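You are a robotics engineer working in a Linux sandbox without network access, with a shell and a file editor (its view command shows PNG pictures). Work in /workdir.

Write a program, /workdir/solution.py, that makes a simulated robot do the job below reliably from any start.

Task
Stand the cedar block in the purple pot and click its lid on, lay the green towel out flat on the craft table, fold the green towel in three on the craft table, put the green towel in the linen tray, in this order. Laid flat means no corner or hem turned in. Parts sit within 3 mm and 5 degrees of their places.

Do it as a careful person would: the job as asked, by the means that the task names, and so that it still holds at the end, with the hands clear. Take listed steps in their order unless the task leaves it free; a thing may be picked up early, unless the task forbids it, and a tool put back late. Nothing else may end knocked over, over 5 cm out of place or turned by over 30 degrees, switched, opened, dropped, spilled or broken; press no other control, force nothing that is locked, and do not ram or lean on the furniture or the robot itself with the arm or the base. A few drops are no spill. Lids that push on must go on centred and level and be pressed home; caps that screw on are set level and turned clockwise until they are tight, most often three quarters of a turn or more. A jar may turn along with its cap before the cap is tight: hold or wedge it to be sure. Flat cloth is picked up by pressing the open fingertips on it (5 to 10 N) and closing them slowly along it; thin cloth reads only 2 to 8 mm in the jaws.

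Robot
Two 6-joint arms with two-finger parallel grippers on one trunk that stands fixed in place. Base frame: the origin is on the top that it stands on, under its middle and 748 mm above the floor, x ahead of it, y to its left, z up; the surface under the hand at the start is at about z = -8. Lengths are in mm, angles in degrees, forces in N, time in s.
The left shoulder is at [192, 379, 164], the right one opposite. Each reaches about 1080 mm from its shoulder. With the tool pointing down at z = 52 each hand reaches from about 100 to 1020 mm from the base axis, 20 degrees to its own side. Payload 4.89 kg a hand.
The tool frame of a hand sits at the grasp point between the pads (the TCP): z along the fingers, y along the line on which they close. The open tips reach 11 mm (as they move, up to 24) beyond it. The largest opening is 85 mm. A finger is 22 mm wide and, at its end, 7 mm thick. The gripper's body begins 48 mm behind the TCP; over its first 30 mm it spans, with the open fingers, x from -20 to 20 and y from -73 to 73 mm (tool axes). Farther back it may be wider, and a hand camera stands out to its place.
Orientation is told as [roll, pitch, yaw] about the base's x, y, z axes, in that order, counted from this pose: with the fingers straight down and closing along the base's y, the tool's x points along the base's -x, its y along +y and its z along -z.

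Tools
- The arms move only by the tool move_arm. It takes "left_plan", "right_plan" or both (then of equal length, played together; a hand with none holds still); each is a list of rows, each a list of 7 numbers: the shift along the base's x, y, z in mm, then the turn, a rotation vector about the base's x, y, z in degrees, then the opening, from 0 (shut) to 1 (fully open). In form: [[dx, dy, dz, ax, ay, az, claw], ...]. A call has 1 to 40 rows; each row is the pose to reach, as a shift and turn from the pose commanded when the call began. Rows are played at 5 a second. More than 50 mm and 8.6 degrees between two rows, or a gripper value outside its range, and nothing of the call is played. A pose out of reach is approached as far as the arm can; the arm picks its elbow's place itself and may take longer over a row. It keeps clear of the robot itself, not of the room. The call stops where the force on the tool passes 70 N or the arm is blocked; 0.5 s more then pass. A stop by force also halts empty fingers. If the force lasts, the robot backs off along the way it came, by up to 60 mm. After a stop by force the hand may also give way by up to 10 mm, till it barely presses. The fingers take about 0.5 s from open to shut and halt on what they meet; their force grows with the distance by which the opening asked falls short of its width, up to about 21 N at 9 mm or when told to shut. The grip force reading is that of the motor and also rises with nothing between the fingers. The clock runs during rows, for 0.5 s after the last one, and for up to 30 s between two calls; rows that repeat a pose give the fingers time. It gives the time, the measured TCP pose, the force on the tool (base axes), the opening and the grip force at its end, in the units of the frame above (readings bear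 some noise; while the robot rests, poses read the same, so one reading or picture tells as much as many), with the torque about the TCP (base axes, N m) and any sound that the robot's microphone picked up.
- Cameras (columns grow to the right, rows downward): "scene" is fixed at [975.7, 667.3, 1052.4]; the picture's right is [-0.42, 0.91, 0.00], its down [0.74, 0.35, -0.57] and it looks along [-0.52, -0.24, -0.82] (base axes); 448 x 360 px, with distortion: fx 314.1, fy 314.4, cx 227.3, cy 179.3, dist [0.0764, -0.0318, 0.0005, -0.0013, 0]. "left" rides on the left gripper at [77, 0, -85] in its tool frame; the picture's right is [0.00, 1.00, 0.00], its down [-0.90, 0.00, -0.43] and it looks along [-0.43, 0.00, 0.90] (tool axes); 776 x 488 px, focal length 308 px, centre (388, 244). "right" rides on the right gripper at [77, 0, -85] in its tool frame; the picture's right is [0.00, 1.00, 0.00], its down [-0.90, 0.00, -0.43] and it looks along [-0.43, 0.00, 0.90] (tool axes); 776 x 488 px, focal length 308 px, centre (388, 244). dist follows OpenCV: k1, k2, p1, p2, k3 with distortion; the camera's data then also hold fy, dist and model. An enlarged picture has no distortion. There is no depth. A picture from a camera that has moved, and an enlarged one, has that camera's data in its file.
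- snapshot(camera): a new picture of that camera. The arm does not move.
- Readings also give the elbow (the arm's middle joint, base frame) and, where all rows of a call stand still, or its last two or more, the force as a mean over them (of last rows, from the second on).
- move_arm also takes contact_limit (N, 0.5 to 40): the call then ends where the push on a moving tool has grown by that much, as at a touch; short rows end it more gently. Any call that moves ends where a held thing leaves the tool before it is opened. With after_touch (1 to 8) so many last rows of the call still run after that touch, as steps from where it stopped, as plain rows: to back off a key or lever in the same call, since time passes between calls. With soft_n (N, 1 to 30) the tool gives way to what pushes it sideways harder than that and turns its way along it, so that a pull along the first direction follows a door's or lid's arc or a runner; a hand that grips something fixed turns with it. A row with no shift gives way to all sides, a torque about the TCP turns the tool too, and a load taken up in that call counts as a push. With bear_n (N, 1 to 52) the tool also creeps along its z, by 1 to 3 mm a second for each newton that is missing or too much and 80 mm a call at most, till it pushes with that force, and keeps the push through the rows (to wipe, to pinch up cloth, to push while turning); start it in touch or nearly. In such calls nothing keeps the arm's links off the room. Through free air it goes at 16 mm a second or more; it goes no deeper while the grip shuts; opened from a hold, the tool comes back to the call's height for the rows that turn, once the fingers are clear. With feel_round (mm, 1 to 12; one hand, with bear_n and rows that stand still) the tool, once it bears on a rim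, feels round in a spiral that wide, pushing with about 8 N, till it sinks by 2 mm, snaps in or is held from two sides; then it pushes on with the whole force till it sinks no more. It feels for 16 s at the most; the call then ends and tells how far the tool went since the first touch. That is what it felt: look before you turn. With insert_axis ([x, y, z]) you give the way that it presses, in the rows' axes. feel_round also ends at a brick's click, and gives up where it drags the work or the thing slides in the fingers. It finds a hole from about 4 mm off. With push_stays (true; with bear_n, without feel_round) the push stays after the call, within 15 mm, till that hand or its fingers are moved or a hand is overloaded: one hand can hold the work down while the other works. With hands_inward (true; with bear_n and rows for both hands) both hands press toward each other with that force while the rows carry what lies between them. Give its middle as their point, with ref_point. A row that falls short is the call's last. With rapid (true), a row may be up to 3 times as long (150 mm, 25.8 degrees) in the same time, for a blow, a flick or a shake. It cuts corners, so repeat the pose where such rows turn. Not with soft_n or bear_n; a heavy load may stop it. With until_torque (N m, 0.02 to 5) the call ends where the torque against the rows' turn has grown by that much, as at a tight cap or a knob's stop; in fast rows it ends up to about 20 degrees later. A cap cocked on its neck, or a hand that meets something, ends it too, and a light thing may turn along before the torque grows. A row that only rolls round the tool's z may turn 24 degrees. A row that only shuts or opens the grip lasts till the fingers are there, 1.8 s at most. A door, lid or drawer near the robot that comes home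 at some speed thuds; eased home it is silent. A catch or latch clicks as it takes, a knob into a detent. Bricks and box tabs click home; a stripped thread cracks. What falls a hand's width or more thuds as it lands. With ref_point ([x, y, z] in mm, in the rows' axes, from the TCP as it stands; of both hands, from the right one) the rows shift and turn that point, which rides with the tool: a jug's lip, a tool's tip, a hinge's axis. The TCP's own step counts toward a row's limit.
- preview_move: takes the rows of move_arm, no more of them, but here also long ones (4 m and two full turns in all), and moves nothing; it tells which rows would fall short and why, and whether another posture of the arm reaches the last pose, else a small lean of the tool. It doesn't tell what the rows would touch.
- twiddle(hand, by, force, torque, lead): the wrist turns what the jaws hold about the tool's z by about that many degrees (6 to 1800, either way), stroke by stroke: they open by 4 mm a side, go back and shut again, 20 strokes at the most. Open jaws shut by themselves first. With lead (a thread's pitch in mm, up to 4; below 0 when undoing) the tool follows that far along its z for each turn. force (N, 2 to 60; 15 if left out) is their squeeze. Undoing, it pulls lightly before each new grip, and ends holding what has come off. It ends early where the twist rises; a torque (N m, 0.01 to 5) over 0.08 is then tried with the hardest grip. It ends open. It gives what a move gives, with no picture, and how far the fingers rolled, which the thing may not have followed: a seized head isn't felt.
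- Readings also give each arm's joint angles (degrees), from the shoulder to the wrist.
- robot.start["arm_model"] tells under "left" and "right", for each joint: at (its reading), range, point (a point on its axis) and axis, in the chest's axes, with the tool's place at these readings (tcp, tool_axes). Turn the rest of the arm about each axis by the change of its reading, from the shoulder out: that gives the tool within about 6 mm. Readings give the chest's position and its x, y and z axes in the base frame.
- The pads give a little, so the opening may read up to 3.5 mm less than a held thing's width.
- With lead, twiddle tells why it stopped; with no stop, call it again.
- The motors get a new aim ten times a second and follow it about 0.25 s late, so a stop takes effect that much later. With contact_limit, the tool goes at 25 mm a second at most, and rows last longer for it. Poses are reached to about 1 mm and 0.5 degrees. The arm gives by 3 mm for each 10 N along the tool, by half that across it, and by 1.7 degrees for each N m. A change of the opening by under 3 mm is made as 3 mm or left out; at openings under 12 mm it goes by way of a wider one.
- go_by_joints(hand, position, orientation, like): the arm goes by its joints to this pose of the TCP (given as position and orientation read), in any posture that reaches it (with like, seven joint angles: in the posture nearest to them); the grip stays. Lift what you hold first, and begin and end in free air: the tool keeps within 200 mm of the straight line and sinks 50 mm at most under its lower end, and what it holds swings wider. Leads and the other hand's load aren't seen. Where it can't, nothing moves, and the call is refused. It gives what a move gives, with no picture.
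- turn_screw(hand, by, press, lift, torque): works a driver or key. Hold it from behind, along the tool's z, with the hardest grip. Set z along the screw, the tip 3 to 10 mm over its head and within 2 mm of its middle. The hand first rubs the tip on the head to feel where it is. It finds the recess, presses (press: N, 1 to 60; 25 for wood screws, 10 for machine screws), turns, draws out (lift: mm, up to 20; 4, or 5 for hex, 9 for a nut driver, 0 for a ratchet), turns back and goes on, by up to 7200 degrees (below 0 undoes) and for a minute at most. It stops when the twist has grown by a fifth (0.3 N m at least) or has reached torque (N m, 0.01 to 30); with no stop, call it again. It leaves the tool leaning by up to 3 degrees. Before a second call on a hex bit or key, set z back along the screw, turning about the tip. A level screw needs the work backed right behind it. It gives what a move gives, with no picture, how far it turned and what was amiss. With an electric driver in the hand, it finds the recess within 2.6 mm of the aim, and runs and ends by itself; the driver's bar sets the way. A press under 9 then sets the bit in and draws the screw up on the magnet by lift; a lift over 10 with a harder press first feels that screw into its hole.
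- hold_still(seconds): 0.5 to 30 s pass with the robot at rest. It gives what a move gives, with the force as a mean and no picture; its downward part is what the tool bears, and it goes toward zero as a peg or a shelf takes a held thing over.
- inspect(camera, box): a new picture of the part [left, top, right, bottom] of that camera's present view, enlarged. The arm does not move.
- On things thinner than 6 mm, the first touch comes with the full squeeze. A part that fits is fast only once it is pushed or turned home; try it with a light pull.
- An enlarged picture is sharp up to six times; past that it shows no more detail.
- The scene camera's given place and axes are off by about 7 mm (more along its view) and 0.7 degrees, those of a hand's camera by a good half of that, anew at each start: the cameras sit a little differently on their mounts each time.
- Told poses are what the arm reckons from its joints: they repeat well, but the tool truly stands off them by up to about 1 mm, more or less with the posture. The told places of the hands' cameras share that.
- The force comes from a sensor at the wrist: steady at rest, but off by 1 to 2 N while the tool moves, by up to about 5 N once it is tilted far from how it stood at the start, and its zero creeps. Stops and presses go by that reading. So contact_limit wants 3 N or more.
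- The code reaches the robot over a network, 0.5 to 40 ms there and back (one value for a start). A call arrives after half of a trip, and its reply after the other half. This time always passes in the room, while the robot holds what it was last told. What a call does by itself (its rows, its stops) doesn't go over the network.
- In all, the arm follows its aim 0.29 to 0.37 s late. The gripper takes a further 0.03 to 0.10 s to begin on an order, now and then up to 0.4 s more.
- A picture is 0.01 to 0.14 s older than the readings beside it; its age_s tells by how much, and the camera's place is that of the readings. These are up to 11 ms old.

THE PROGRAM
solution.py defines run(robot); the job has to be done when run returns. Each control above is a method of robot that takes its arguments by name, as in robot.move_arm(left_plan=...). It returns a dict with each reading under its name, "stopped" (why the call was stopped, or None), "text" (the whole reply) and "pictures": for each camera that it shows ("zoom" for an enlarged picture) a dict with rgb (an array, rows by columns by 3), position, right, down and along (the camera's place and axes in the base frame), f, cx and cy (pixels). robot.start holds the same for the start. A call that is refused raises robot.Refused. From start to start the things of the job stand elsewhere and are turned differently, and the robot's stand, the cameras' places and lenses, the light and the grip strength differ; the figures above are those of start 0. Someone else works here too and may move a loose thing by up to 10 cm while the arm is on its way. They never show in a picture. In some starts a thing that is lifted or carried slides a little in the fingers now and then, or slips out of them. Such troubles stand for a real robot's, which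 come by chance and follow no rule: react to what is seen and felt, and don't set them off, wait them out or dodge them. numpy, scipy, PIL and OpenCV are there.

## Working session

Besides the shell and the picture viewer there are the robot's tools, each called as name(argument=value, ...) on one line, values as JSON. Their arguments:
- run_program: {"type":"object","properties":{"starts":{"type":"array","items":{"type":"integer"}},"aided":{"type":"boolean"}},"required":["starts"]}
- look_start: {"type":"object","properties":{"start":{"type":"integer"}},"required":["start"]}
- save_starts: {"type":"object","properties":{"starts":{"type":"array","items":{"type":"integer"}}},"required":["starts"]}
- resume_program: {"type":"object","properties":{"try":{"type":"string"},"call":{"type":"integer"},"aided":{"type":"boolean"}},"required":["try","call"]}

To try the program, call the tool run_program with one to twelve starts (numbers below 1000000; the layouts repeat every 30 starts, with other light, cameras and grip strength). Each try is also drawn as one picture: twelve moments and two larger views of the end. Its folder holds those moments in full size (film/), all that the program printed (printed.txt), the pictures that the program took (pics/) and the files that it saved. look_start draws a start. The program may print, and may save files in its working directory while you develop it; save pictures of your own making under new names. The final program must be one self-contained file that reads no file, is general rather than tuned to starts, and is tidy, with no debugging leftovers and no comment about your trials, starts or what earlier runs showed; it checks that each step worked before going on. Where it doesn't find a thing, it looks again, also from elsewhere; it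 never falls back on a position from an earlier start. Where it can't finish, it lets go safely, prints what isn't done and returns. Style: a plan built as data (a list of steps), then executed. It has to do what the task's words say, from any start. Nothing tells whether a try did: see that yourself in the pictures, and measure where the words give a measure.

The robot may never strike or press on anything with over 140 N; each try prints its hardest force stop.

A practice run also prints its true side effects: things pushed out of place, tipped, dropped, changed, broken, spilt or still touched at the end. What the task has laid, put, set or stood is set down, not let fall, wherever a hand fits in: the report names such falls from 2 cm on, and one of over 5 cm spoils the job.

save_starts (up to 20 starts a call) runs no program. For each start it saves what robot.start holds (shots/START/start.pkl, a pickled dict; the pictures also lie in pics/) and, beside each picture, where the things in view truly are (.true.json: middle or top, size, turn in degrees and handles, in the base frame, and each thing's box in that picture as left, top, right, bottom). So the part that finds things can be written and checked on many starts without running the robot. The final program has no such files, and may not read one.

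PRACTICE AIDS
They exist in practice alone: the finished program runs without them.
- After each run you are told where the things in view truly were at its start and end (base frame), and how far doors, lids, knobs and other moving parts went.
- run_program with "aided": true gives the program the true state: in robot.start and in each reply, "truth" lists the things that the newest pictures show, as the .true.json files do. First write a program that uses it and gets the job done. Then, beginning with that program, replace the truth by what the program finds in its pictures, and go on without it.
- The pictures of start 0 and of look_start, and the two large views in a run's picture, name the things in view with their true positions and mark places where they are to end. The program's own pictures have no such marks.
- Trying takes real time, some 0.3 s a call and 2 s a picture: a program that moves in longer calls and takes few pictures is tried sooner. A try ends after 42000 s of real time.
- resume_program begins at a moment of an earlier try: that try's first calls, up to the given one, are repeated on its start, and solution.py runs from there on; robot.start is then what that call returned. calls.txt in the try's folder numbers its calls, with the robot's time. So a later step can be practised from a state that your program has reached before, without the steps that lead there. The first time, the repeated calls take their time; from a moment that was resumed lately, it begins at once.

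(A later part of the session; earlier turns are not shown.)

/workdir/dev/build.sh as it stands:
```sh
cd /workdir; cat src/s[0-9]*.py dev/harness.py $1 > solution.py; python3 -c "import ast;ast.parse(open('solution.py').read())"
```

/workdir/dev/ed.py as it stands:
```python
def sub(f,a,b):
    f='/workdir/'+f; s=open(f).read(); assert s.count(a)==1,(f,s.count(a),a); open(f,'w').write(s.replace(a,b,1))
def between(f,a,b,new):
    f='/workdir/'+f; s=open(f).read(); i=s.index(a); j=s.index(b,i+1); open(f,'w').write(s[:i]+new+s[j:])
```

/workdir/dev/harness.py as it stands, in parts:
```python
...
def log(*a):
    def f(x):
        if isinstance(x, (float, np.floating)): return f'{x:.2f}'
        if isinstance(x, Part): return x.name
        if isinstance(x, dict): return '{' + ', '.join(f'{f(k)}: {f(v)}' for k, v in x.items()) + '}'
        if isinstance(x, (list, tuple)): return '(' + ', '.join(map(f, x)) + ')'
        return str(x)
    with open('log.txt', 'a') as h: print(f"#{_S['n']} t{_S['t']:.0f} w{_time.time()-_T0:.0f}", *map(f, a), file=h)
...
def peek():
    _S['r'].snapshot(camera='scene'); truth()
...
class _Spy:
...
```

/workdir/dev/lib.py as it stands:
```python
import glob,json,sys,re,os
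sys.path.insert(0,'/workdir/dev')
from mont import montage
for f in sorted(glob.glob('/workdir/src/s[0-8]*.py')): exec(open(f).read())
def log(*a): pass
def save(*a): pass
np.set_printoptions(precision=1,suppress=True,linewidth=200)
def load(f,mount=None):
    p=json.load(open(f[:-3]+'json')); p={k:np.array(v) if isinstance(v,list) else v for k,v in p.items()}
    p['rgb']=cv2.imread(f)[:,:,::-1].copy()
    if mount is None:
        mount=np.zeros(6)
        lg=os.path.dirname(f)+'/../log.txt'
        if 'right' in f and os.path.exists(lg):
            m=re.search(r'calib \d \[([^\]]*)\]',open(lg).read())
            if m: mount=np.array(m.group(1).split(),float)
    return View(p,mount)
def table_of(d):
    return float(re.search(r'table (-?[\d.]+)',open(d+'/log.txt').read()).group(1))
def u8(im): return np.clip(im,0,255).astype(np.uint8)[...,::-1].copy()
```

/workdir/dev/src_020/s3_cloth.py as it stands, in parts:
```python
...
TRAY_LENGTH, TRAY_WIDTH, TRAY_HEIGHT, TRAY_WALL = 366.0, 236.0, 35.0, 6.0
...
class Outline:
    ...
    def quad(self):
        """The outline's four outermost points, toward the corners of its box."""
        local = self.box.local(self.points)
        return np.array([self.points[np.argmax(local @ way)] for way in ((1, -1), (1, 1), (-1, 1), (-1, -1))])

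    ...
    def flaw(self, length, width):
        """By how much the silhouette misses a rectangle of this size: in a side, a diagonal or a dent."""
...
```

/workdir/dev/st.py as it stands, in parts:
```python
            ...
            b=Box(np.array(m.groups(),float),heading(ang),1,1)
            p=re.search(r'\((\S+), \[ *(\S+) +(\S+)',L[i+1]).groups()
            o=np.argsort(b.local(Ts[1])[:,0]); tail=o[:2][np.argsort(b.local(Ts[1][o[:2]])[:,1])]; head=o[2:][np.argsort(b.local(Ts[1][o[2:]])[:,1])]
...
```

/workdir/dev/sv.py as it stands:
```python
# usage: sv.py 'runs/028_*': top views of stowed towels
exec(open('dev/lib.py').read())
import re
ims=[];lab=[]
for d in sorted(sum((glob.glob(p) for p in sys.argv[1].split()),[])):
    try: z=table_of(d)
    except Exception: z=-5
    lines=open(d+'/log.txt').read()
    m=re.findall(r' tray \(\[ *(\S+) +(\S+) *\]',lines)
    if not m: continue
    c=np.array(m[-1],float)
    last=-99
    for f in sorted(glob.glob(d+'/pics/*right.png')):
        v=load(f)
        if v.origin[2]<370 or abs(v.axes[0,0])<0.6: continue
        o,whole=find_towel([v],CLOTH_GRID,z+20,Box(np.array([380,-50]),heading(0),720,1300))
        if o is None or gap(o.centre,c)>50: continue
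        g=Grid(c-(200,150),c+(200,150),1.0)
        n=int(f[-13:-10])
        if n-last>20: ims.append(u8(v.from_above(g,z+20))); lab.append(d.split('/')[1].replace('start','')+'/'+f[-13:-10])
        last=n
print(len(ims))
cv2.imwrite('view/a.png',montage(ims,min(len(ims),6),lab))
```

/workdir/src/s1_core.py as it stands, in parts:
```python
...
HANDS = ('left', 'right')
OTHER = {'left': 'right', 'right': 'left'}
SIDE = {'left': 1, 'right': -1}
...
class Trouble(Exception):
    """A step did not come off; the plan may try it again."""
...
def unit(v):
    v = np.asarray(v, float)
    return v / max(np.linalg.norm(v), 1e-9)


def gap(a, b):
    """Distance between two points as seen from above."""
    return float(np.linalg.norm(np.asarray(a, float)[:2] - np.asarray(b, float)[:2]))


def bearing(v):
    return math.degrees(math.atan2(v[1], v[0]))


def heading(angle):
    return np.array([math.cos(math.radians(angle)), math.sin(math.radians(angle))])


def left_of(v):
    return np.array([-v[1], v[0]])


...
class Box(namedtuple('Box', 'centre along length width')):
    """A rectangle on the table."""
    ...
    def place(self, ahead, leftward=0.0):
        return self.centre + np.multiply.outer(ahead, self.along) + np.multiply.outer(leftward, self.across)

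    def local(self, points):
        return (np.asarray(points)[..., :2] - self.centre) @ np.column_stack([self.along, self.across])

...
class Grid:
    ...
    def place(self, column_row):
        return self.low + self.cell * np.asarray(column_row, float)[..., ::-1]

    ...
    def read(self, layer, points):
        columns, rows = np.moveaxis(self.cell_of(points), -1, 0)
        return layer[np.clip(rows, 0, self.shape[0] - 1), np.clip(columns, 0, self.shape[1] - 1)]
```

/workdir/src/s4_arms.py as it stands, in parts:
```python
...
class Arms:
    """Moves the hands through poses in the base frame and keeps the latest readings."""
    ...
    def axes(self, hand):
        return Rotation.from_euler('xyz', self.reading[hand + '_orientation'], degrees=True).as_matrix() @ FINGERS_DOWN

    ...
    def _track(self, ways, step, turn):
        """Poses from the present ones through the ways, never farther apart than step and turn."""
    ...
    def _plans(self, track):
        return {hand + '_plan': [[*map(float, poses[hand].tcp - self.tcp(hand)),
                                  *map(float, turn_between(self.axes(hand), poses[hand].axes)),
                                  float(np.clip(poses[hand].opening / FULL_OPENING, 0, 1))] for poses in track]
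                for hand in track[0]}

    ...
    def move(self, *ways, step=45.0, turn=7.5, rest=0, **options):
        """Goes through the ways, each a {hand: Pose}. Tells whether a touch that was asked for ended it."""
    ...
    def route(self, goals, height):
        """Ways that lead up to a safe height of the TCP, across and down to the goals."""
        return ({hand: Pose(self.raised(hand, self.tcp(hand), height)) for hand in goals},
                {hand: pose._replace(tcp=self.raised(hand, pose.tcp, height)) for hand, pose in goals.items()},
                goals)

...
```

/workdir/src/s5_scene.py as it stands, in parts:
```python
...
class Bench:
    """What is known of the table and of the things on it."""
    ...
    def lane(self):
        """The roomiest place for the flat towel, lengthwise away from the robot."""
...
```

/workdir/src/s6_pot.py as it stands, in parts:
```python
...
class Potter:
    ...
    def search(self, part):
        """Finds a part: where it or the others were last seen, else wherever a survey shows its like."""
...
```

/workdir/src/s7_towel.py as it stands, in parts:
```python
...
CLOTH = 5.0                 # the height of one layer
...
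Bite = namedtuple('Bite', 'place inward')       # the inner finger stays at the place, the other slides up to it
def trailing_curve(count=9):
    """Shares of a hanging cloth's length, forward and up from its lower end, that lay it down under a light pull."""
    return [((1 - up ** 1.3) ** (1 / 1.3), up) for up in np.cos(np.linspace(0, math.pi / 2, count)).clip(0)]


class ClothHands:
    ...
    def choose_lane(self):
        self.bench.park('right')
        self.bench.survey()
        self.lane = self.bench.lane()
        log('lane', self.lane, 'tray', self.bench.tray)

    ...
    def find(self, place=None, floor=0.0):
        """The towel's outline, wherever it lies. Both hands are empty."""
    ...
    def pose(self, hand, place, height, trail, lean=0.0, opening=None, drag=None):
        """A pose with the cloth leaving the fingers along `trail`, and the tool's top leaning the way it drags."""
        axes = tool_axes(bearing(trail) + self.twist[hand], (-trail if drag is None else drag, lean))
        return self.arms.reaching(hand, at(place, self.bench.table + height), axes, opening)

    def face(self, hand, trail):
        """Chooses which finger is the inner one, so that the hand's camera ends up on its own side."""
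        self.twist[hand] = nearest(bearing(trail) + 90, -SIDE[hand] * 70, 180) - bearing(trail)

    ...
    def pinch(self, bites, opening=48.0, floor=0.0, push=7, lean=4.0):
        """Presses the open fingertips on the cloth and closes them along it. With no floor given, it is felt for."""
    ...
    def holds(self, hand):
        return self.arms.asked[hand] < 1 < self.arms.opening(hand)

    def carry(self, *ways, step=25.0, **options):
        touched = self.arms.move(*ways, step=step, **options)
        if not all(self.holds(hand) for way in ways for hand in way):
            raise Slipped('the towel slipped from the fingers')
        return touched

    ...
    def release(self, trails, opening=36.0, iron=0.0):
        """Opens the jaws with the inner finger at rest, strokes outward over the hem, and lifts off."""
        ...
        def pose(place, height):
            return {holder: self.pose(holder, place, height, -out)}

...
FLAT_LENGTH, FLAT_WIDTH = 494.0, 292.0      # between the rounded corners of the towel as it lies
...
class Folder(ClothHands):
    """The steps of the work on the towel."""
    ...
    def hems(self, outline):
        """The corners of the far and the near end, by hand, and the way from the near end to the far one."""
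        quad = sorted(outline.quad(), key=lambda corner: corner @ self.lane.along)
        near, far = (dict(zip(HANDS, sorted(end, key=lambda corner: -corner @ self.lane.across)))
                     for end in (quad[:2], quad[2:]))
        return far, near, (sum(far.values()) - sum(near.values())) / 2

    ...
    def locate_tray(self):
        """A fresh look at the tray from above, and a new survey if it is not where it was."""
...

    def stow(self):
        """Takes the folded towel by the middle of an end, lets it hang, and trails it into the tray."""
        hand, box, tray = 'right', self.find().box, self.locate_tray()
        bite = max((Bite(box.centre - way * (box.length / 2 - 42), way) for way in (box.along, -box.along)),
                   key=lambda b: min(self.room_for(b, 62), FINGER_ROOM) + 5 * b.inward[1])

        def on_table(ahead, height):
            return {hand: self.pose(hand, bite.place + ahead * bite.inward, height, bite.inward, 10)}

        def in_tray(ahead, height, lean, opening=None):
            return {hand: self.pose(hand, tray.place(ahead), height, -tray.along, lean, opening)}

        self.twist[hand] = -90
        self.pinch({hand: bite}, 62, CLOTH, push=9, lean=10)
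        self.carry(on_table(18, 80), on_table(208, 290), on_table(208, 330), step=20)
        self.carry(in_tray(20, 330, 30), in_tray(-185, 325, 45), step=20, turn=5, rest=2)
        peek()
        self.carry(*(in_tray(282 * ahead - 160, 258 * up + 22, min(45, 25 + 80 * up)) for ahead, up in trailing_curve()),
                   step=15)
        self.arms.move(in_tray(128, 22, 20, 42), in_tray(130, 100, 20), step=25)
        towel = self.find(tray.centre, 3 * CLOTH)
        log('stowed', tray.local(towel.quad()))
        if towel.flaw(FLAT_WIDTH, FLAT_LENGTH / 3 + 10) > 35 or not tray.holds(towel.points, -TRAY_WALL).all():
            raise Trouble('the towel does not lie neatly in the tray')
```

```bash
cd /workdir && sed -i 's/,L\[i+1\]).groups()/,[x for x in L[i:i+8] if " pinch " in x][0]).groups()/; s/for x in L\[i:i+8\] if . T ((. in x/for x in L[i:i+12] if " T ((" in x/' dev/st.py && python3 dev/st.py 'runs/028_*' | tail -8
```

```text
028 165 8.10 off -14 hang tail [[-26, -41, 31], [-37, 47, 41]] head [[23, -41], [20, 73]] | laid tail [[-161, -64], [-162, 49]] head [[130, -55], [129, 81]]
028 166 12.90 off 3 hang tail [[-20, -3, 41], [-41, 65, 73]] head [[35, -28], [32, 53]] | laid tail [[-157, -69], [-134, 82]] head [[136, -58], [154, 61]]
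028 166 14.50 off 3 hang tail [[-51, -37, 61], [-61, 26, 69]] head [[30, -46], [13, 62]] | laid tail [[-143, -70], [-142, 64]] head [[149, -64], [152, 63]]
028 167 7.60 off -3 hang tail [[-3, -22, 40], [-80, 74, 79]] head [[31, -52], [39, 44]] | laid tail [[-158, -24], [-128, 112]] head [[132, -71], [158, 63]]
028 168 6.60 off 0 hang tail [[-33, -38, 44], [-45, 55, 62]] head [[30, -47], [42, 50]] | laid tail [[-156, -59], [-133, 89]] head [[138, -64], [155, 65]]
028 168 8.80 off -2 hang tail [[-33, -41, 43], [-20, 63, 57]] head [[20, -55], [7, 61]] | laid tail [[-149, -85], [-142, 64]] head [[147, -73], [150, 59]]
028 169 8.00 off -2 hang tail [[-20, -39, 40], [-16, 82, 63]] head [[36, -34], [24, 66]] | laid tail [[-147, -56], [-138, 89]] head [[141, -56], [151, 69]]
028 169 7.60 off -5 hang tail [[-45, -49, 46], [2, 60, 56]] head [[27, -48], [19, 74]] | laid tail [[-137, -95], [-138, 57]] head [[156, -63], [150, 74]]
```

```bash
cd /workdir && cat > /tmp/e4.py <<'EOF'
exec(open('/workdir/dev/ed.py').read())
sub('src/s7_towel.py', """        bite = max((Bite(box.centre - way * (box.length / 2 - 42), way) for way in (box.along, -box.along)),""",
"""        middle = box.centre - OFF * self.lane.along
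        bite = max((Bite(middle - way * (box.length / 2 - INS), way) for way in (box.along, -box.along)),""")
EOF
python3 /tmp/e4.py; cat > dev/z.py <<'EOF'

OFF, INS = 12, 42
def setup(robot):
    robot = _Spy(robot); arms = Arms(robot); bench = Bench(arms); f = Folder(arms, bench)
    robot.snapshot(camera='scene'); t = _S['K'].get('linen tray')
    bench.table = t['centre'][2] - 17.5
    return robot, arms, bench, f
def run(robot):
    robot, arms, bench, f = setup(robot)
    f.choose_lane()
    try: f.stow()
    except Trouble as t: print(t)
EOF
sh dev/build.sh dev/z.py; grep -n "" runs/028_start164/calls.txt | sed -n '1,3p;160,170p' | cut -c1-120
```

```text
1:1 2.6 s move_arm
2:2 2.7 s snapshot
3:3 2.7 s snapshot
160:160 293.1 s move_arm
161:161 294.5 s move_arm
162:162 297.1 s move_arm
163:163 299.9 s move_arm
164:164 299.9 s preview_move
165:165 302.6 s move_arm
166:166 302.6 s snapshot
167:167 302.7 s preview_move
168:168 305.7 s move_arm
169:169 305.7 s snapshot
170:170 310.0 s move_arm
```

resume_program(try="028_start164", call=166, aided=true)

```text
start 164: the program crashed; ended at 303 s after 1 calls; force stops 0; side effects: none; picture: runs/029_start164/film.png
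truly, at the start (base frame, mm): moth guard pot middle [291.0, 324.0, 15.0], turned -94.0 degrees; cedar block middle [312.0, 386.0, 17.0], turned 178.0 degrees; vented lid middle [285.0, 240.0, 14.0], turned -94.0 degrees; green towel middle [360.0, 59.0, 18.0], its own corners [[290.0, 24.0, -1.0], [331.0, -48.0, -1.0], [358.0, -31.0, 15.0], [499.0, 203.0, 11.0]], 28% lying open; linen top [395.0, -367.0, 2.0], turned -107.0 degrees; small yellow t-shirt middle [635.0, 412.0, 28.0], its own corners (two of the hem, then the upper outer ends) [[556.0, 412.0, -2.0], [629.0, 416.0, -2.0], [678.0, 310.0, -3.0], [586.0, 492.0, -3.0]], the middle of its top edge [717.0, 383.0, 1.0], 21% lying open; bead organiser red lid middle [839.0, 417.0, 42.0], turned to -0.0 degrees (shut 0.0, open 110.0); bead organiser orange lid middle [879.0, 415.0, 42.0], turned to -0.0 degrees (shut 0.0, open 110.0); bead organiser yellow lid middle [918.0, 412.0, 42.0], turned to -0.0 degrees (shut 0.0, open 110.0); linen tray middle [395.0, -367.0, 14.0], turned -107.0 degrees; bead organiser middle [938.0, 413.0, 28.0], turned -4.0 degrees; bead organiser green lid middle [958.0, 409.0, 42.0], turned to -0.0 degrees (shut 0.0, open 110.0); knitted square middle [941.0, 576.0, 19.0], its own corners [[847.0, 487.0, 20.0], [1025.0, 482.0, 19.0], [1031.0, 659.0, 19.0], [854.0, 664.0, 19.0]], 100% lying open; bead organiser blue lid middle [997.0, 407.0, 42.0], turned to -0.0 degrees (shut 0.0, open 110.0)
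truly, at the end (base frame, mm): moth guard pot middle [292.0, 325.0, 15.0], turned -94.0 degrees; vented lid middle [292.0, 325.0, 33.0], turned -93.0 degrees; green towel middle [413.0, 18.0, 6.0], its own corners [[482.0, 165.0, 19.0], [484.0, -129.0, 18.0], [345.0, -128.0, 15.0], [344.0, 158.0, 19.0]], 36% lying open; craft table top [319.0, -8.0, -4.0], turned -94.0 degrees; small yellow t-shirt middle [635.0, 412.0, 28.0], its own corners (two of the hem, then the upper outer ends) [[556.0, 412.0, -2.0], [629.0, 416.0, -2.0], [678.0, 310.0, -3.0], [586.0, 492.0, -3.0]], the middle of its top edge [717.0, 383.0, 1.0], 21% lying open; little grey board middle [291.0, 325.0, 2.0], turned -94.0 degrees
truly, parts that move: bead organiser red lid turns from 0 (shut) to 110 (open) degrees: -0 at the start, -0 to -0 on the way, -0 at the end; bead organiser orange lid turns from 0 (shut) to 110 (open) degrees: -0 at the start, -0 to -0 on the way, -0 at the end; bead organiser yellow lid turns from 0 (shut) to 110 (open) degrees: -0 at the start, -0 to -0 on the way, -0 at the end; bead organiser green lid turns from 0 (shut) to 110 (open) degrees: -0 at the start, -0 to -0 on the way, -0 at the end; bead organiser blue lid turns from 0 (shut) to 110 (open) degrees: -0 at the start, -0 to -0 on the way, -0 at the end; bead organiser purple lid turns from 0 (shut) to 110 (open) degrees: -0 at the start, -0 to -0 on the way, -0 at the end
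Traceback (most recent call last):
  File "solution.py", line 1616, in run
    robot, arms, bench, f = setup(robot)
                            ~~~~~^^^^^^^
  File "solution.py", line 1613, in setup
    bench.table = t['centre'][2] - 17.5
                  ~^^^^^^^^^^
TypeError: 'NoneType' object is not subscriptable
```

resume_program(try="028_start167", call=164, aided=true)

```text
start 167: the program crashed; ended at 279 s after 1 calls; force stops 0; side effects: none; picture: runs/030_start167/film.png
truly, at the start (base frame, mm): moth guard pot middle [277.0, 421.0, 18.0], turned -100.0 degrees; cedar block middle [291.0, 500.0, 20.0], turned -100.0 degrees; vented lid middle [249.0, 338.0, 16.0], turned 37.0 degrees; green towel middle [353.0, 148.0, 22.0], its own corners [[281.0, 125.0, 2.0], [306.0, 47.0, 2.0], [335.0, 64.0, 33.0], [515.0, 271.0, 18.0]], 28% lying open; craft table top [337.0, 100.0, -1.0], turned -93.0 degrees; linen top [346.0, -267.0, 5.0], turned -85.0 degrees; linen tray middle [346.0, -267.0, 16.0], turned -85.0 degrees
truly, at the end (base frame, mm): moth guard pot middle [277.0, 422.0, 18.0], turned -100.0 degrees; cedar block middle [278.0, 421.0, 24.0], turned -88.0 degrees; vented lid middle [277.0, 422.0, 35.0], turned 37.0 degrees; green towel middle [420.0, 96.0, 9.0], its own corners [[492.0, 247.0, 20.0], [500.0, -48.0, 24.0], [363.0, -51.0, 23.0], [342.0, 237.0, 8.0]], 34% lying open; craft table top [337.0, 100.0, -1.0], turned -93.0 degrees; linen top [346.0, -267.0, 5.0], turned -85.0 degrees; small yellow t-shirt middle [647.0, 524.0, 30.0], its own corners (two of the hem, then the upper outer ends) [[568.0, 524.0, 0.0], [640.0, 528.0, 0.0], [691.0, 423.0, 0.0], [596.0, 604.0, 0.0]], the middle of its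 top edge [729.0, 497.0, 4.0], 21% lying open; little grey board middle [277.0, 421.0, 4.0], turned -100.0 degrees
truly, parts that move: bead organiser red lid turns from 0 (shut) to 110 (open) degrees: -0 at the start, -0 to -0 on the way, -0 at the end; bead organiser orange lid turns from 0 (shut) to 110 (open) degrees: -0 at the start, -0 to -0 on the way, -0 at the end; bead organiser yellow lid turns from 0 (shut) to 110 (open) degrees: -0 at the start, -0 to -0 on the way, -0 at the end
Traceback (most recent call last):
  File "solution.py", line 1616, in run
    robot, arms, bench, f = setup(robot)
                            ~~~~~^^^^^^^
  File "solution.py", line 1613, in setup
    bench.table = t['centre'][2] - 17.5
                  ~^^^^^^^^^^
TypeError: 'NoneType' object is not subscriptable
```

```bash
cd /workdir; python3 dev/st.py 'runs/029_* runs/030_*'; grep -h flaw runs/029_*/log.txt runs/030_*/log.txt
```

```text
Traceback (most recent call last):
  File "/workdir/dev/st.py", line 3, in <module>
    L=open(d+'/log.txt').read().split('\n'); T=None
      ~~~~^^^^^^^^^^^^^^
FileNotFoundError: [Errno 2] No such file or directory: 'runs/029_start164/log.txt'
grep: runs/029_*/log.txt: No such file or directory
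grep: runs/030_*/log.txt: No such file or directory
```

```bash
cd /workdir && cat > dev/z.py <<'EOF'

OFF, INS = 12, 42
def setup(robot):
    robot = _Spy(robot); arms = Arms(robot); bench = Bench(arms); f = Folder(arms, bench)
    bench.table = -4.0
    f.choose_lane()
    bench.table = _S['K']['linen tray']['centre'][2] - 17.5
    return robot, arms, bench, f
def run(robot):
    robot, arms, bench, f = setup(robot)
    try: f.stow()
    except Trouble as t: print(t)
EOF
sh dev/build.sh dev/z.py
```

```text
(no output)
```

resume_program(try="028_start167", call=164, aided=true)

```text
start 167: the program ran to its end; ended at 333 s after 22 calls; force stops 0; side effects: none; picture: runs/031_start167/film.png
truly, at the start (base frame, mm): moth guard pot middle [277.0, 421.0, 18.0], turned -100.0 degrees; cedar block middle [291.0, 500.0, 20.0], turned -100.0 degrees; vented lid middle [249.0, 338.0, 16.0], turned 37.0 degrees; green towel middle [353.0, 148.0, 22.0], its own corners [[281.0, 125.0, 2.0], [306.0, 47.0, 2.0], [335.0, 64.0, 33.0], [515.0, 271.0, 18.0]], 28% lying open; craft table top [337.0, 100.0, -1.0], turned -93.0 degrees; linen top [346.0, -267.0, 5.0], turned -85.0 degrees; linen tray middle [346.0, -267.0, 16.0], turned -85.0 degrees
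truly, at the end (base frame, mm): moth guard pot middle [277.0, 422.0, 18.0], turned -100.0 degrees; vented lid middle [277.0, 422.0, 35.0], turned 37.0 degrees; green towel middle [342.0, -247.0, 17.0], its own corners [[212.0, -155.0, 52.0], [497.0, -181.0, 8.0], [483.0, -314.0, 16.0], [195.0, -284.0, 13.0]], 34% lying open; craft table top [337.0, 100.0, -1.0], turned -93.0 degrees; linen top [346.0, -267.0, 5.0], turned -85.0 degrees; small yellow t-shirt middle [647.0, 524.0, 30.0], its own corners (two of the hem, then the upper outer ends) [[568.0, 524.0, 0.0], [640.0, 528.0, 0.0], [691.0, 423.0, 0.0], [596.0, 604.0, 0.0]], the middle of its top edge [729.0, 497.0, 4.0], 21% lying open; linen tray middle [346.0, -267.0, 16.0], turned -85.0 degrees; little grey board middle [277.0, 421.0, 4.0], turned -100.0 degrees
the towel does not lie neatly in the tray
```

resume_program(try="028_start164", call=166, aided=true)

```text
start 164: the program ran to its end; ended at 356 s after 22 calls; force stops 0; side effects: none; picture: runs/032_start164/film.png
truly, at the start (base frame, mm): moth guard pot middle [291.0, 324.0, 15.0], turned -94.0 degrees; cedar block middle [312.0, 386.0, 17.0], turned 178.0 degrees; vented lid middle [285.0, 240.0, 14.0], turned -94.0 degrees; green towel middle [360.0, 59.0, 18.0], its own corners [[290.0, 24.0, -1.0], [331.0, -48.0, -1.0], [358.0, -31.0, 15.0], [499.0, 203.0, 11.0]], 28% lying open; linen top [395.0, -367.0, 2.0], turned -107.0 degrees; small yellow t-shirt middle [635.0, 412.0, 28.0], its own corners (two of the hem, then the upper outer ends) [[556.0, 412.0, -2.0], [629.0, 416.0, -2.0], [678.0, 310.0, -3.0], [586.0, 492.0, -3.0]], the middle of its top edge [717.0, 383.0, 1.0], 21% lying open; bead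 organiser red lid middle [839.0, 417.0, 42.0], turned to -0.0 degrees (shut 0.0, open 110.0); bead organiser orange lid middle [879.0, 415.0, 42.0], turned to -0.0 degrees (shut 0.0, open 110.0); bead organiser yellow lid middle [918.0, 412.0, 42.0], turned to -0.0 degrees (shut 0.0, open 110.0); linen tray middle [395.0, -367.0, 14.0], turned -107.0 degrees; bead organiser middle [938.0, 413.0, 28.0], turned -4.0 degrees; bead organiser green lid middle [958.0, 409.0, 42.0], turned to -0.0 degrees (shut 0.0, open 110.0); knitted square middle [941.0, 576.0, 19.0], its own corners [[847.0, 487.0, 20.0], [1025.0, 482.0, 19.0], [1031.0, 659.0, 19.0], [854.0, 664.0, 19.0]], 100% lying open; bead organiser blue lid middle [997.0, 407.0, 42.0], turned to -0.0 degrees (shut 0.0, open 110.0)
truly, at the end (base frame, mm): moth guard pot middle [292.0, 325.0, 15.0], turned -94.0 degrees; vented lid middle [292.0, 325.0, 33.0], turned -93.0 degrees; green towel middle [398.0, -355.0, 14.0], its own corners [[297.0, -229.0, 21.0], [559.0, -356.0, 5.0], [520.0, -452.0, 15.0], [239.0, -370.0, 11.0]], 33% lying open; craft table top [319.0, -8.0, -4.0], turned -94.0 degrees; linen top [395.0, -367.0, 2.0], turned -107.0 degrees; linen tray middle [395.0, -367.0, 14.0], turned -107.0 degrees; small yellow t-shirt middle [635.0, 412.0, 28.0], its own corners (two of the hem, then the upper outer ends) [[556.0, 412.0, -2.0], [629.0, 416.0, -2.0], [678.0, 310.0, -3.0], [586.0, 492.0, -3.0]], the middle of its top edge [717.0, 383.0, 1.0], 21% lying open; little grey board middle [291.0, 325.0, 2.0], turned -94.0 degrees
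truly, parts that move: bead organiser red lid turns from 0 (shut) to 110 (open) degrees: -0 at the start, -0 to -0 on the way, -0 at the end; bead organiser orange lid turns from 0 (shut) to 110 (open) degrees: -0 at the start, -0 to -0 on the way, -0 at the end; bead organiser yellow lid turns from 0 (shut) to 110 (open) degrees: -0 at the start, -0 to -0 on the way, -0 at the end; bead organiser green lid turns from 0 (shut) to 110 (open) degrees: -0 at the start, -0 to -0 on the way, -0 at the end; bead organiser blue lid turns from 0 (shut) to 110 (open) degrees: -0 at the start, -0 to -0 on the way, -0 at the end
the towel does not lie neatly in the tray
```

```bash
cd /workdir; python3 dev/st.py 'runs/031_* runs/032_*'; grep -h flaw runs/031_*/log.txt runs/032_*/log.txt; python3 dev/sv.py 'runs/031_* runs/032_*'
```

```text
031 167 8.90 off -18 hang tail [[14, -5, 47], [-72, 77, 71]] head [[20, -39], [51, 46]] | laid tail [[-151, 0], [-122, 126]] head [[133, -55], [158, 75]]
032 164 11.50 off -16 hang tail [[-22, -32, 57], [-59, 60, 67]] head [[12, -38], [49, 50]] | laid tail [[-145, -49], [-130, 102]] head [[147, -45], [156, 57]]
#22 t333 w148 flaw [-31.    4.    3.2   5.3  -5.9  -1. ] 10.62 0.99
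#22 t356 w140 flaw [-63.9   1.4  -7.    3.8 -20.7 -15.4] 15.37 0.93
2
```

```bash
cd /workdir && cat dev/y.py | head -40; python3 - <<'EOF'
import json,glob,numpy as np
out={}
for s in range(30):
    for f in glob.glob(f'shots/{s}/pics/*.true.json'):
        d=json.load(open(f)); d=d if isinstance(d,list) else d.get('things',d)
        for t in d:
            if t['name']=='linen tray': out[s]=(t['centre'][0],t['centre'][1],(t.get('turn',t.get('yaw',0))+90))
print(out)
EOF
```

```text
def run(robot):
    arms = Arms(robot)
    arms.move(*arms.route({'left': Pose(at((450, 500), 380), tool_axes(-45), 40), 'right': Pose(at((450, -200), 200), tool_axes(60), 40)}, 300))
    base = arms.base['right']
    for z in (5, 110):
      for leanx in (0, 40):
        for b in (40, 60):
            row = []
            for yaw in (-90, 0, 45, 90, 135):
                lo, hi = 150, 340
                for _ in range(5):
                    r = (lo + hi) / 2
                    ax = tool_axes(yaw, (heading(180), leanx))
                    def P(r):
                        return {'right': tips_at(at(base + r * heading(b) + 266 * ax[:2, 2], z), ax)}
                    if arms.can_reach(P(380), P(r)): hi = r
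                    else: lo = r
                row.append(round(hi))
            log('z', z, 'lean', leanx, 'bearing', b, row)
    for hx, hy, hz in ((680, -130, 180), (680, 0, 180), (680, 90, 180), (680, 170, 180), (730, 90, 310), (730, -45, 280), (730, 185, 35), (730, -35, 35)):
        L = arms.reaching('left', at((hx, hy), hz), tool_axes(-90))
        arms.move({'right': Pose(at((300, -200), 200), tool_axes(60))}, {'left': L})
        row = []
        for x, z, yaw in ((180, 5, 90), (180, 116, 90), (180, 116, 130), (180, 300, 90), (260, 5, 90), (260, 116, 90), (260, 116, 130), (340, 116, 90)):
            lo, hi = -160, 200
            for _ in range(6):
                y = (lo + hi) / 2
                if arms.can_reach({'right': tips_at(at((x + 40, -160), z), tool_axes(yaw))}, {'right': tips_at(at((x, y), z), tool_axes(yaw))}): lo = y
                else: hi = y
            row.append(round(lo))
        log('holder', hx, hy, hz, row)
{0: (349.0, -316.0, -14.0), 1: (356.0, -490.0, -12.0), 2: (397.0, -344.0, -5.0), 3: (469.0, -348.0, 4.0), 4: (364.0, -371.0, 17.0), 5: (352.0, -367.0, -1.0), 6: (422.0, -323.0, 10.0), 7: (322.0, -397.0, -5.0), 8: (335.0, -395.0, 4.0), 9: (362.0, -417.0, -15.0), 10: (339.0, -274.0, -5.0), 11: (376.0, -410.0, -8.0), 12: (387.0, -296.0, -16.0), 13: (509.0, -430.0, -3.0), 14: (395.0, -367.0, -17.0), 15: (535.0, -358.0, 6.0), 16: (382.0, -419.0, -6.0), 17: (346.0, -267.0, 5.0), 18: (379.0, -396.0, 9.0), 19: (354.0, -458.0, 4.0), 20: (385.0, -463.0, -9.0), 22: (372.0, -393.0, -1.0), 23: (456.0, -351.0, 1.0), 24: (411.0, -378.0, 2.0), 25: (328.0, -359.0, -6.0), 26: (359.0, -449.0, 10.0), 27: (402.0, -451.0, -16.0), 28: (383.0, -474.0, -3.0), 29: (412.0, -317.0, -2.0)}
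```

```bash
cd /workdir && cat > dev/y.py <<'EOF'

import re
def run(robot):
    arms = Arms(robot); bench = Bench(arms); bench.table = -5; f = Folder(arms, bench)
    for h in HANDS: f.face(h, heading(180))
    span = 236
    def edge(middle, ang, height, leans=(0, 0), opening=0):
        trail = heading(ang)
        return {h: f.pose(h, np.array(middle) - SIDE[h] * left_of(trail) * span / 2, height, trail, l, opening) for h, l in zip(HANDS, leans)}
    arms.move(*arms.route(edge((480, -50), 180, 200), 300))
    def why(*ways):
        try: t = robot.preview_move(**arms._plans(arms._track(ways, 250.0, 45.0)))['text']
        except robot.Refused as r: return 'REF ' + str(r)[:40]
        if 'every row is in reach' in t: return 'ok'
        m = re.search(r'row (\d+)[^\n]*?(other arm|itself|too far|joint|mast|trunk|short by [\d.]+)', t)
        return '/'.join(m.groups()) if m else t[:100]
    for x in (320, 370, 530):
        for y in (-270, -400, -460, -520):
            for a in (-17, 0, 17):
                tray = Box(np.array([x, y], float), heading(a), 366, 236)
                res = []
                for shift, rl in ((0, 15), (0, 40), (-18, 40), (18, 40)):
                    ways = [edge((480, y + 370 - k * 30), 180 + (a - 90) * k / 5, 190) for k in range(6)]
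                    ways += [edge(tray.place(shift, s), 90 + a, z, (0, rl)) for s, z in ((100, 190), (90, 135), (20, 80), (-35, 20))]
                    res.append(why(*ways))
                p = ways[-1]
                log(x, y, a, res, [round(math.degrees(math.acos(-p[h].axes[2, 2]))) for h in HANDS])
EOF
sh dev/build.sh dev/y.py
```

```text
(no output)
```

run_program(starts=[17], aided=true)

```text
start 17: the program ran to its end; ended at 9 s after 145 calls; force stops 0; side effects: none; picture: runs/033_start17/film.png
truly, at the start (base frame, mm): moth guard pot middle [277.0, 421.0, 9.0], turned -100.0 degrees; cedar block middle [291.0, 500.0, 11.0], turned -100.0 degrees; vented lid middle [249.0, 338.0, 8.0], turned 37.0 degrees; green towel middle [353.0, 148.0, 14.0], its own corners [[281.0, 125.0, -7.0], [306.0, 47.0, -7.0], [335.0, 64.0, 24.0], [515.0, 271.0, 10.0]], 28% lying open; craft table top [337.0, 100.0, -10.0], turned -93.0 degrees; linen top [346.0, -267.0, -4.0], turned -85.0 degrees; linen tray middle [346.0, -267.0, 8.0], turned -85.0 degrees
truly, at the end (base frame, mm): moth guard pot middle [277.0, 421.0, 9.0], turned -100.0 degrees; cedar block middle [291.0, 500.0, 11.0], turned -100.0 degrees; vented lid middle [249.0, 338.0, 8.0], turned 37.0 degrees; green towel middle [353.0, 148.0, 14.0], its own corners [[281.0, 125.0, -7.0], [306.0, 47.0, -7.0], [335.0, 64.0, 24.0], [515.0, 271.0, 10.0]], 28% lying open; craft table top [337.0, 100.0, -10.0], turned -93.0 degrees; linen top [346.0, -267.0, -4.0], turned -85.0 degrees; linen tray middle [346.0, -267.0, 8.0], turned -85.0 degrees
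```

```bash
cd /workdir && cut -d' ' -f4- runs/033_start17/log.txt | cut -c1-150
```

```text
320 -270 -17 (ok, 10/short by 17.0, 10/short by 53.0, 11/short by 57.0) (0, 66)
320 -270 0 (ok, 11/short by 64.0, 11/short by 75.0, 11/short by 62.0) (0, 53)
320 -270 17 (ok, ok, 10/short by 88.0, ok) (0, 43)
320 -400 -17 (ok, 11/other arm, 11/other arm, 10/short by 84.0) (18, 53)
320 -400 0 (8/short by 44.0, 8/short by 24.0, 11/other arm, 8/short by 13.0) (10, 43)
320 -400 17 (7/short by 4.0, 8/short by 46.0, 8/short by 57.0, 8/short by 35.0) (4, 40)
320 -460 -17 (ok, 11/other arm, 11/other arm, 8/short by 6.0) (32, 45)
320 -460 0 (7/short by 6.0, 8/short by 48.0, 11/other arm, 8/short by 34.0) (24, 40)
320 -460 17 (ok, 8/short by 62.0, 8/short by 74.0, 8/short by 53.0) (16, 40)
320 -520 -17 (ok, 8/short by 39.0, 10/other arm, 8/short by 23.0) (58, 40)
320 -520 0 (ok, 8/short by 64.0, 8/short by 76.0, 8/short by 48.0) (42, 40)
320 -520 17 (ok, 7/short by 82.0, 7/short by 94.0, 7/short by 60.0) (28, 40)
370 -270 -17 (ok, ok, ok, ok) (0, 55)
370 -270 0 (ok, ok, 11/short by 53.0, ok) (0, 45)
370 -270 17 (ok, ok, ok, ok) (0, 40)
370 -400 -17 (ok, 11/short by 55.0, 11/short by 52.0, ok) (22, 46)
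370 -400 0 (ok, ok, 9/short by 56.0, ok) (16, 40)
370 -400 17 (ok, 7/short by 19.0, 8/short by 30.0, 7/short by 4.0) (8, 40)
370 -460 -17 (ok, ok, 10/short by 77.0, ok) (38, 41)
370 -460 0 (ok, 8/short by 10.0, 8/short by 25.0, ok) (30, 40)
370 -460 17 (ok, 7/short by 38.0, 7/short by 48.0, 7/short by 16.0) (20, 40)
370 -520 -17 (ok, ok, 9/short by 56.0, ok) (58, 40)
370 -520 0 (ok, 7/short by 23.0, 7/short by 37.0, ok) (52, 40)
370 -520 17 (ok, ok, 7/short by 14.0, ok) (36, 40)
530 -270 -17 (ok, ok, ok, ok) (16, 40)
530 -270 0 (ok, ok, ok, ok) (12, 40)
530 -270 17 (ok, ok, ok, ok) (6, 40)
530 -400 -17 (ok, ok, ok, ok) (50, 40)
530 -400 0 (ok, ok, ok, ok) (40, 40)
530 -400 17 (ok, ok, ok, ok) (30, 40)
530 -460 -17 (10/joint, 10/joint, ok, 10/joint) (58, 40)
530 -460 0 (ok, ok, ok, ok) (58, 40)
530 -460 17 (ok, ok, ok, ok) (48, 40)
530 -520 -17 (9/joint, 9/joint, 9/joint, 9/joint) (58, 40)
530 -520 0 (10/joint, 10/joint, 10/joint, 10/joint) (58, 40)
530 -520 17 (10/joint, 10/joint, 10/joint, 10/joint) (58, 40)
```

```bash
cd /workdir && cp src/s7_towel.py dev/s7_onehand.py && cat > /tmp/e5.py <<'EOF'
exec(open('/workdir/dev/ed.py').read())
f='/workdir/src/s7_towel.py'; s=open(f).read(); i=s.index("    def stow(self):")
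s=s[:i]+'''    def stow(self):
        """Lifts the folded towel by both ends of its first crease, turns it, and trails it sideways into the tray."""
        far, _, out = self.hems(self.find())
        tray, inward, width = self.locate_tray(), -unit(out), np.linalg.norm(out)
        bites = {hand: Bite(far[hand] + INS * inward + INB * unit(far[OTHER[hand]] - far[hand]), inward) for hand in HANDS}
        start, span = (bites['left'].place + bites['right'].place) / 2, gap(bites['left'].place, bites['right'].place)
        hang = width - INS

        def crease(middle, trail, height, lean=0.0):
            return {hand: self.pose(hand, middle - SIDE[hand] * left_of(trail) * span / 2, height, trail, lean)
                    for hand in HANDS}

        for hand in HANDS:
            self.face(hand, inward)
        self.pinch(bites, OPEN, CLOTH, push=9)
        high, over = hang + TRAY_HEIGHT + 40, start + 0.8 * hang * inward
        self.carry(*(crease(start + 0.8 * hang * (1 - ahead) * inward, inward, 10 + hang * up) for ahead, up in trailing_curve()[::-2]),
                   crease(over, inward, high), step=20)
        turn = np.linspace(bearing(-inward), bearing(-tray.across), 7)
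        self.carry(*(crease(middle, -heading(angle), high) for middle, angle in zip(np.linspace(over, tray.place(40, 240), 7), turn)),
                   crease(tray.place(0, width / 2 + 20), tray.across, high), rest=2)
        peek()
        self.carry(*(crease(tray.place(0, width / 2 + 10 - (hang + 10) * ahead), tray.across, 20 + hang * up, LEAN)
                     for ahead, up in trailing_curve()), step=15)
        self.release(dict.fromkeys(HANDS, tray.across), iron=IRON)
        towel = self.find(tray.centre, 3 * CLOTH)
        log('stowed', tray.local(towel.quad()).astype(int).tolist())
        if towel.flaw(FLAT_WIDTH, FLAT_LENGTH / 3 + 10) > 45 or not tray.holds(towel.points, 3).all():
            raise Trouble('the towel does not lie neatly in the tray')


'''
open(f,'w').write(s)
EOF
python3 /tmp/e5.py; sed -i 's/^OFF, INS.*/INS, INB, OPEN, LEAN, IRON = 55, 28, 56, 10, 0/' dev/z.py; sh dev/build.sh dev/z.py
```

```text
(no output)
```

resume_program(try="028_start164", call=166, aided=true)

```text
start 164: the program ran to its end; ended at 359 s after 24 calls; force stops 0; side effects: none; picture: runs/034_start164/film.png
truly, at the start (base frame, mm): moth guard pot middle [291.0, 324.0, 15.0], turned -94.0 degrees; cedar block middle [312.0, 386.0, 17.0], turned 178.0 degrees; vented lid middle [285.0, 240.0, 14.0], turned -94.0 degrees; green towel middle [360.0, 59.0, 18.0], its own corners [[290.0, 24.0, -1.0], [331.0, -48.0, -1.0], [358.0, -31.0, 15.0], [499.0, 203.0, 11.0]], 28% lying open; linen top [395.0, -367.0, 2.0], turned -107.0 degrees; small yellow t-shirt middle [635.0, 412.0, 28.0], its own corners (two of the hem, then the upper outer ends) [[556.0, 412.0, -2.0], [629.0, 416.0, -2.0], [678.0, 310.0, -3.0], [586.0,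 492.0, -3.0]], the middle of its top edge [717.0, 383.0, 1.0], 21% lying open; bead organiser red lid middle [839.0, 417.0, 42.0], turned to -0.0 degrees (shut 0.0, open 110.0); bead organiser orange lid middle [879.0, 415.0, 42.0], turned to -0.0 degrees (shut 0.0, open 110.0); bead organiser yellow lid middle [918.0, 412.0, 42.0], turned to -0.0 degrees (shut 0.0, open 110.0); linen tray middle [395.0, -367.0, 14.0], turned -107.0 degrees; bead organiser middle [938.0, 413.0, 28.0], turned -4.0 degrees; bead organiser green lid middle [958.0, 409.0, 42.0], turned to -0.0 degrees (shut 0.0, open 110.0); knitted square middle [941.0, 576.0, 19.0], its own corners [[847.0, 487.0, 20.0], [1025.0, 482.0, 19.0], [1031.0, 659.0, 19.0], [854.0, 664.0, 19.0]], 100% lying open; bead organiser blue lid middle [997.0, 407.0, 42.0], turned to -0.0 degrees (shut 0.0, open 110.0)
truly, at the end (base frame, mm): moth guard pot middle [292.0, 325.0, 15.0], turned -94.0 degrees; vented lid middle [292.0, 325.0, 33.0], turned -93.0 degrees; green towel middle [391.0, -360.0, 12.0], its own corners [[504.0, -478.0, 31.0], [232.0, -387.0, 15.0], [273.0, -254.0, 12.0], [552.0, -349.0, 11.0]], 34% lying open; craft table top [319.0, -8.0, -4.0], turned -94.0 degrees; linen top [395.0, -367.0, 2.0], turned -107.0 degrees; linen tray middle [395.0, -367.0, 14.0], turned -107.0 degrees; small yellow t-shirt middle [635.0, 412.0, 28.0], its own corners (two of the hem, then the upper outer ends) [[556.0, 412.0, -2.0], [629.0, 416.0, -2.0], [678.0, 310.0, -3.0], [586.0, 492.0, -3.0]], the middle of its top edge [717.0, 383.0, 1.0], 21% lying open; little grey board middle [291.0, 325.0, 2.0], turned -94.0 degrees
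truly, parts that move: bead organiser red lid turns from 0 (shut) to 110 (open) degrees: -0 at the start, -0 to -0 on the way, -0 at the end; bead organiser orange lid turns from 0 (shut) to 110 (open) degrees: -0 at the start, -0 to -0 on the way, -0 at the end; bead organiser yellow lid turns from 0 (shut) to 110 (open) degrees: -0 at the start, -0 to -0 on the way, -0 at the end; bead organiser green lid turns from 0 (shut) to 110 (open) degrees: -0 at the start, -0 to -0 on the way, -0 at the end; bead organiser blue lid turns from 0 (shut) to 110 (open) degrees: -0 at the start, -0 to -0 on the way, -0 at the end
```

resume_program(try="028_start167", call=164, aided=true)

```text
start 167: the program ran to its end; ended at 333 s after 24 calls; force stops 0; side effects: none; picture: runs/035_start167/film.png
truly, at the start (base frame, mm): moth guard pot middle [277.0, 421.0, 18.0], turned -100.0 degrees; cedar block middle [291.0, 500.0, 20.0], turned -100.0 degrees; vented lid middle [249.0, 338.0, 16.0], turned 37.0 degrees; green towel middle [353.0, 148.0, 22.0], its own corners [[281.0, 125.0, 2.0], [306.0, 47.0, 2.0], [335.0, 64.0, 33.0], [515.0, 271.0, 18.0]], 28% lying open; craft table top [337.0, 100.0, -1.0], turned -93.0 degrees; linen top [346.0, -267.0, 5.0], turned -85.0 degrees; linen tray middle [346.0, -267.0, 16.0], turned -85.0 degrees
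truly, at the end (base frame, mm): moth guard pot middle [277.0, 422.0, 18.0], turned -100.0 degrees; vented lid middle [277.0, 422.0, 35.0], turned 37.0 degrees; green towel middle [347.0, -260.0, 16.0], its own corners [[498.0, -329.0, 26.0], [213.0, -349.0, 23.0], [194.0, -210.0, 18.0], [486.0, -180.0, 13.0]], 33% lying open; craft table top [337.0, 100.0, -1.0], turned -93.0 degrees; linen top [346.0, -267.0, 5.0], turned -85.0 degrees; small yellow t-shirt middle [647.0, 524.0, 30.0], its own corners (two of the hem, then the upper outer ends) [[568.0, 524.0, 0.0], [640.0, 528.0, 0.0], [691.0, 423.0, 0.0], [596.0, 604.0, 0.0]], the middle of its top edge [729.0, 497.0, 4.0], 21% lying open; linen tray middle [346.0, -267.0, 16.0], turned -85.0 degrees; little grey board middle [277.0, 421.0, 4.0], turned -100.0 degrees
```

```bash
cd /workdir; grep -hv outline runs/034_*/log.txt runs/035_*/log.txt | cut -c1-160; python3 dev/sv.py 'runs/034_* runs/035_*'
```

```text
#4 t309 w7 lane ([418.  10.], [1. 0.], 500.00, 300.00) tray ([ 395.9 -362.5], [ 1.  -0.3], 366.00, 236.00)
#8 t318 w14    T ((482, 165, 19), (484, -129, 18), (345, -128, 15), (344, 158, 19)) 0.36 28.00
#11 t321 w18 tray ([ 392.3 -365.1], [ 1.  -0.3], 366.00, 236.00)
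#14 t330 w51 pinch {left: (11.10, [440.  141.7   7.1]), right: (11.50, [ 441.7 -100.4    4.8])}
#17 t340 w119    T ((561, -309, 216), (291, -231, 221), (274, -241, 75), (557, -315, 77)) 0.11 221.00
#24 t359 w180    T ((504, -478, 31), (232, -387, 15), (273, -254, 12), (552, -349, 11)) 0.34 31.00
#24 t359 w180 stowed ((138, -76), (143, 80), (-155, 88), (-148, -65))
#24 t359 w180 flaw [-18.5 -20.6   7.3  -5.3  -3.5 -14.2] 6.23 0.92
#4 t286 w8 lane ([426.  90.], [1. 0.], 500.00, 300.00) tray ([ 344.9 -268. ], [1.  0.1], 366.00, 236.00)
#8 t295 w15    T ((492, 247, 20), (500, -48, 24), (363, -51, 23), (342, 237, 8)) 0.34 30.00
#11 t298 w19 tray ([ 345.2 -270.4], [1.  0.1], 366.00, 236.00)
#14 t306 w53 pinch {left: (14.90, [441.4 218.7   6.1]), right: (10.90, [448.  -30.9   6.7])}
#17 t315 w119    T ((483, -160, 197), (195, -185, 198), (193, -164, 80), (481, -157, 72)) 0.09 213.00
#24 t333 w170    T ((498, -329, 26), (213, -349, 23), (194, -210, 18), (486, -180, 13)) 0.33 36.00
#24 t333 w170 stowed ((150, -77), (150, 86), (-153, 81), (-143, -69))
#24 t333 w170 flaw [-11.4 -23.1  12.    1.9   3.   -8.1] 6.31 0.96
2
```

View /workdir/view/a.png

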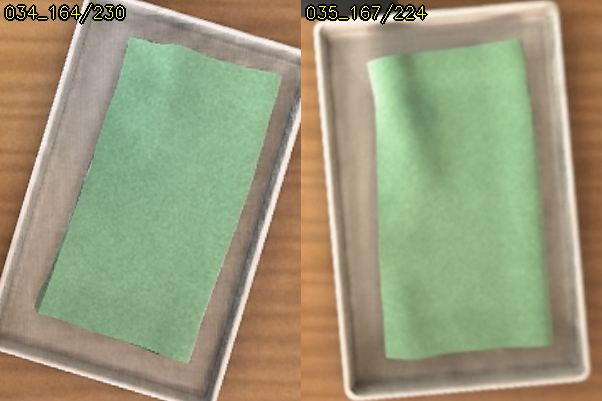

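```bash
cd /workdir && python3 - <<'EOF'
s=open('dev/y.py').read()
i=s.index("    for x in (320")
s=s[:i]+'''    first = True
    for x in (315, 345):
        for y in (-330, -380, -430, -480):
            for a in (-12, 2, 17):
                tray = Box(np.array([x, y], float), heading(a), 366, 236)
                res = []
                for shift, rl, keep in ((0, 10, 0), (20, 10, 0), (20, 10, 25), (20, 0, 25), (0, 10, 25)):
                    arms.NEAREST_WRIST = ((240, 420), (272, 240 + keep))
                    ways = [edge((480, y + 370 - k * 30), 180 + (a - 90) * k / 5, 190) for k in range(6)]
                    ways += [edge(tray.place(shift, s), 90 + a, z, (0, rl * (z < 150))) for s, z in ((100, 190), (90, 135), (20, 80), (-35, 20), (-55, 20), (-55, 110))]
                    res.append(why(*ways))
                    if first and res[-1] != 'ok':
                        first = False; print(robot.preview_move(**arms._plans(arms._track(ways, 250.0, 45.0)))['text'][:500])
                p = ways[-3]
                log(x, y, a, res, [round(math.degrees(math.acos(-p[h].axes[2, 2]))) for h in HANDS])
'''
open('dev/y.py','w').write(s)
EOF
sh dev/build.sh dev/y.py
```

```text
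(no output)
```

run_program(starts=[17], aided=true)

```text
start 17: the program ran to its end; ended at 9 s after 122 calls; force stops 0; side effects: none; picture: runs/036_start17/film.png
truly, at the start (base frame, mm): moth guard pot middle [277.0, 421.0, 9.0], turned -100.0 degrees; cedar block middle [291.0, 500.0, 11.0], turned -100.0 degrees; vented lid middle [249.0, 338.0, 8.0], turned 37.0 degrees; green towel middle [353.0, 148.0, 14.0], its own corners [[281.0, 125.0, -7.0], [306.0, 47.0, -7.0], [335.0, 64.0, 24.0], [515.0, 271.0, 10.0]], 28% lying open; craft table top [337.0, 100.0, -10.0], turned -93.0 degrees; linen top [346.0, -267.0, -4.0], turned -85.0 degrees; linen tray middle [346.0, -267.0, 8.0], turned -85.0 degrees
truly, at the end (base frame, mm): moth guard pot middle [277.0, 421.0, 9.0], turned -100.0 degrees; cedar block middle [291.0, 500.0, 11.0], turned -100.0 degrees; vented lid middle [249.0, 338.0, 8.0], turned 37.0 degrees; green towel middle [353.0, 148.0, 14.0], its own corners [[281.0, 125.0, -7.0], [306.0, 47.0, -7.0], [335.0, 64.0, 24.0], [515.0, 271.0, 10.0]], 28% lying open; craft table top [337.0, 100.0, -10.0], turned -93.0 degrees; linen top [346.0, -267.0, -4.0], turned -85.0 degrees; linen tray middle [346.0, -267.0, 8.0], turned -85.0 degrees
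left hand would fall short: row 10, 11, 12 (row 10: the arm would meet the other arm; short by 38.0 mm and 0.0 degrees; no clear posture reaches the last pose from here; it does with the tool turned by [-6.0, -29.0, 3.0] degrees about the base axes)
right hand would fall short: row 10, 11, 12 (row 10: the arm would meet the robot's body; short by 32.0 mm and 3.0 degrees; no clear posture reaches the last pose from here; it does with the tool turned by [-12.0, 2.0, 9.0] degrees about the base axe
```

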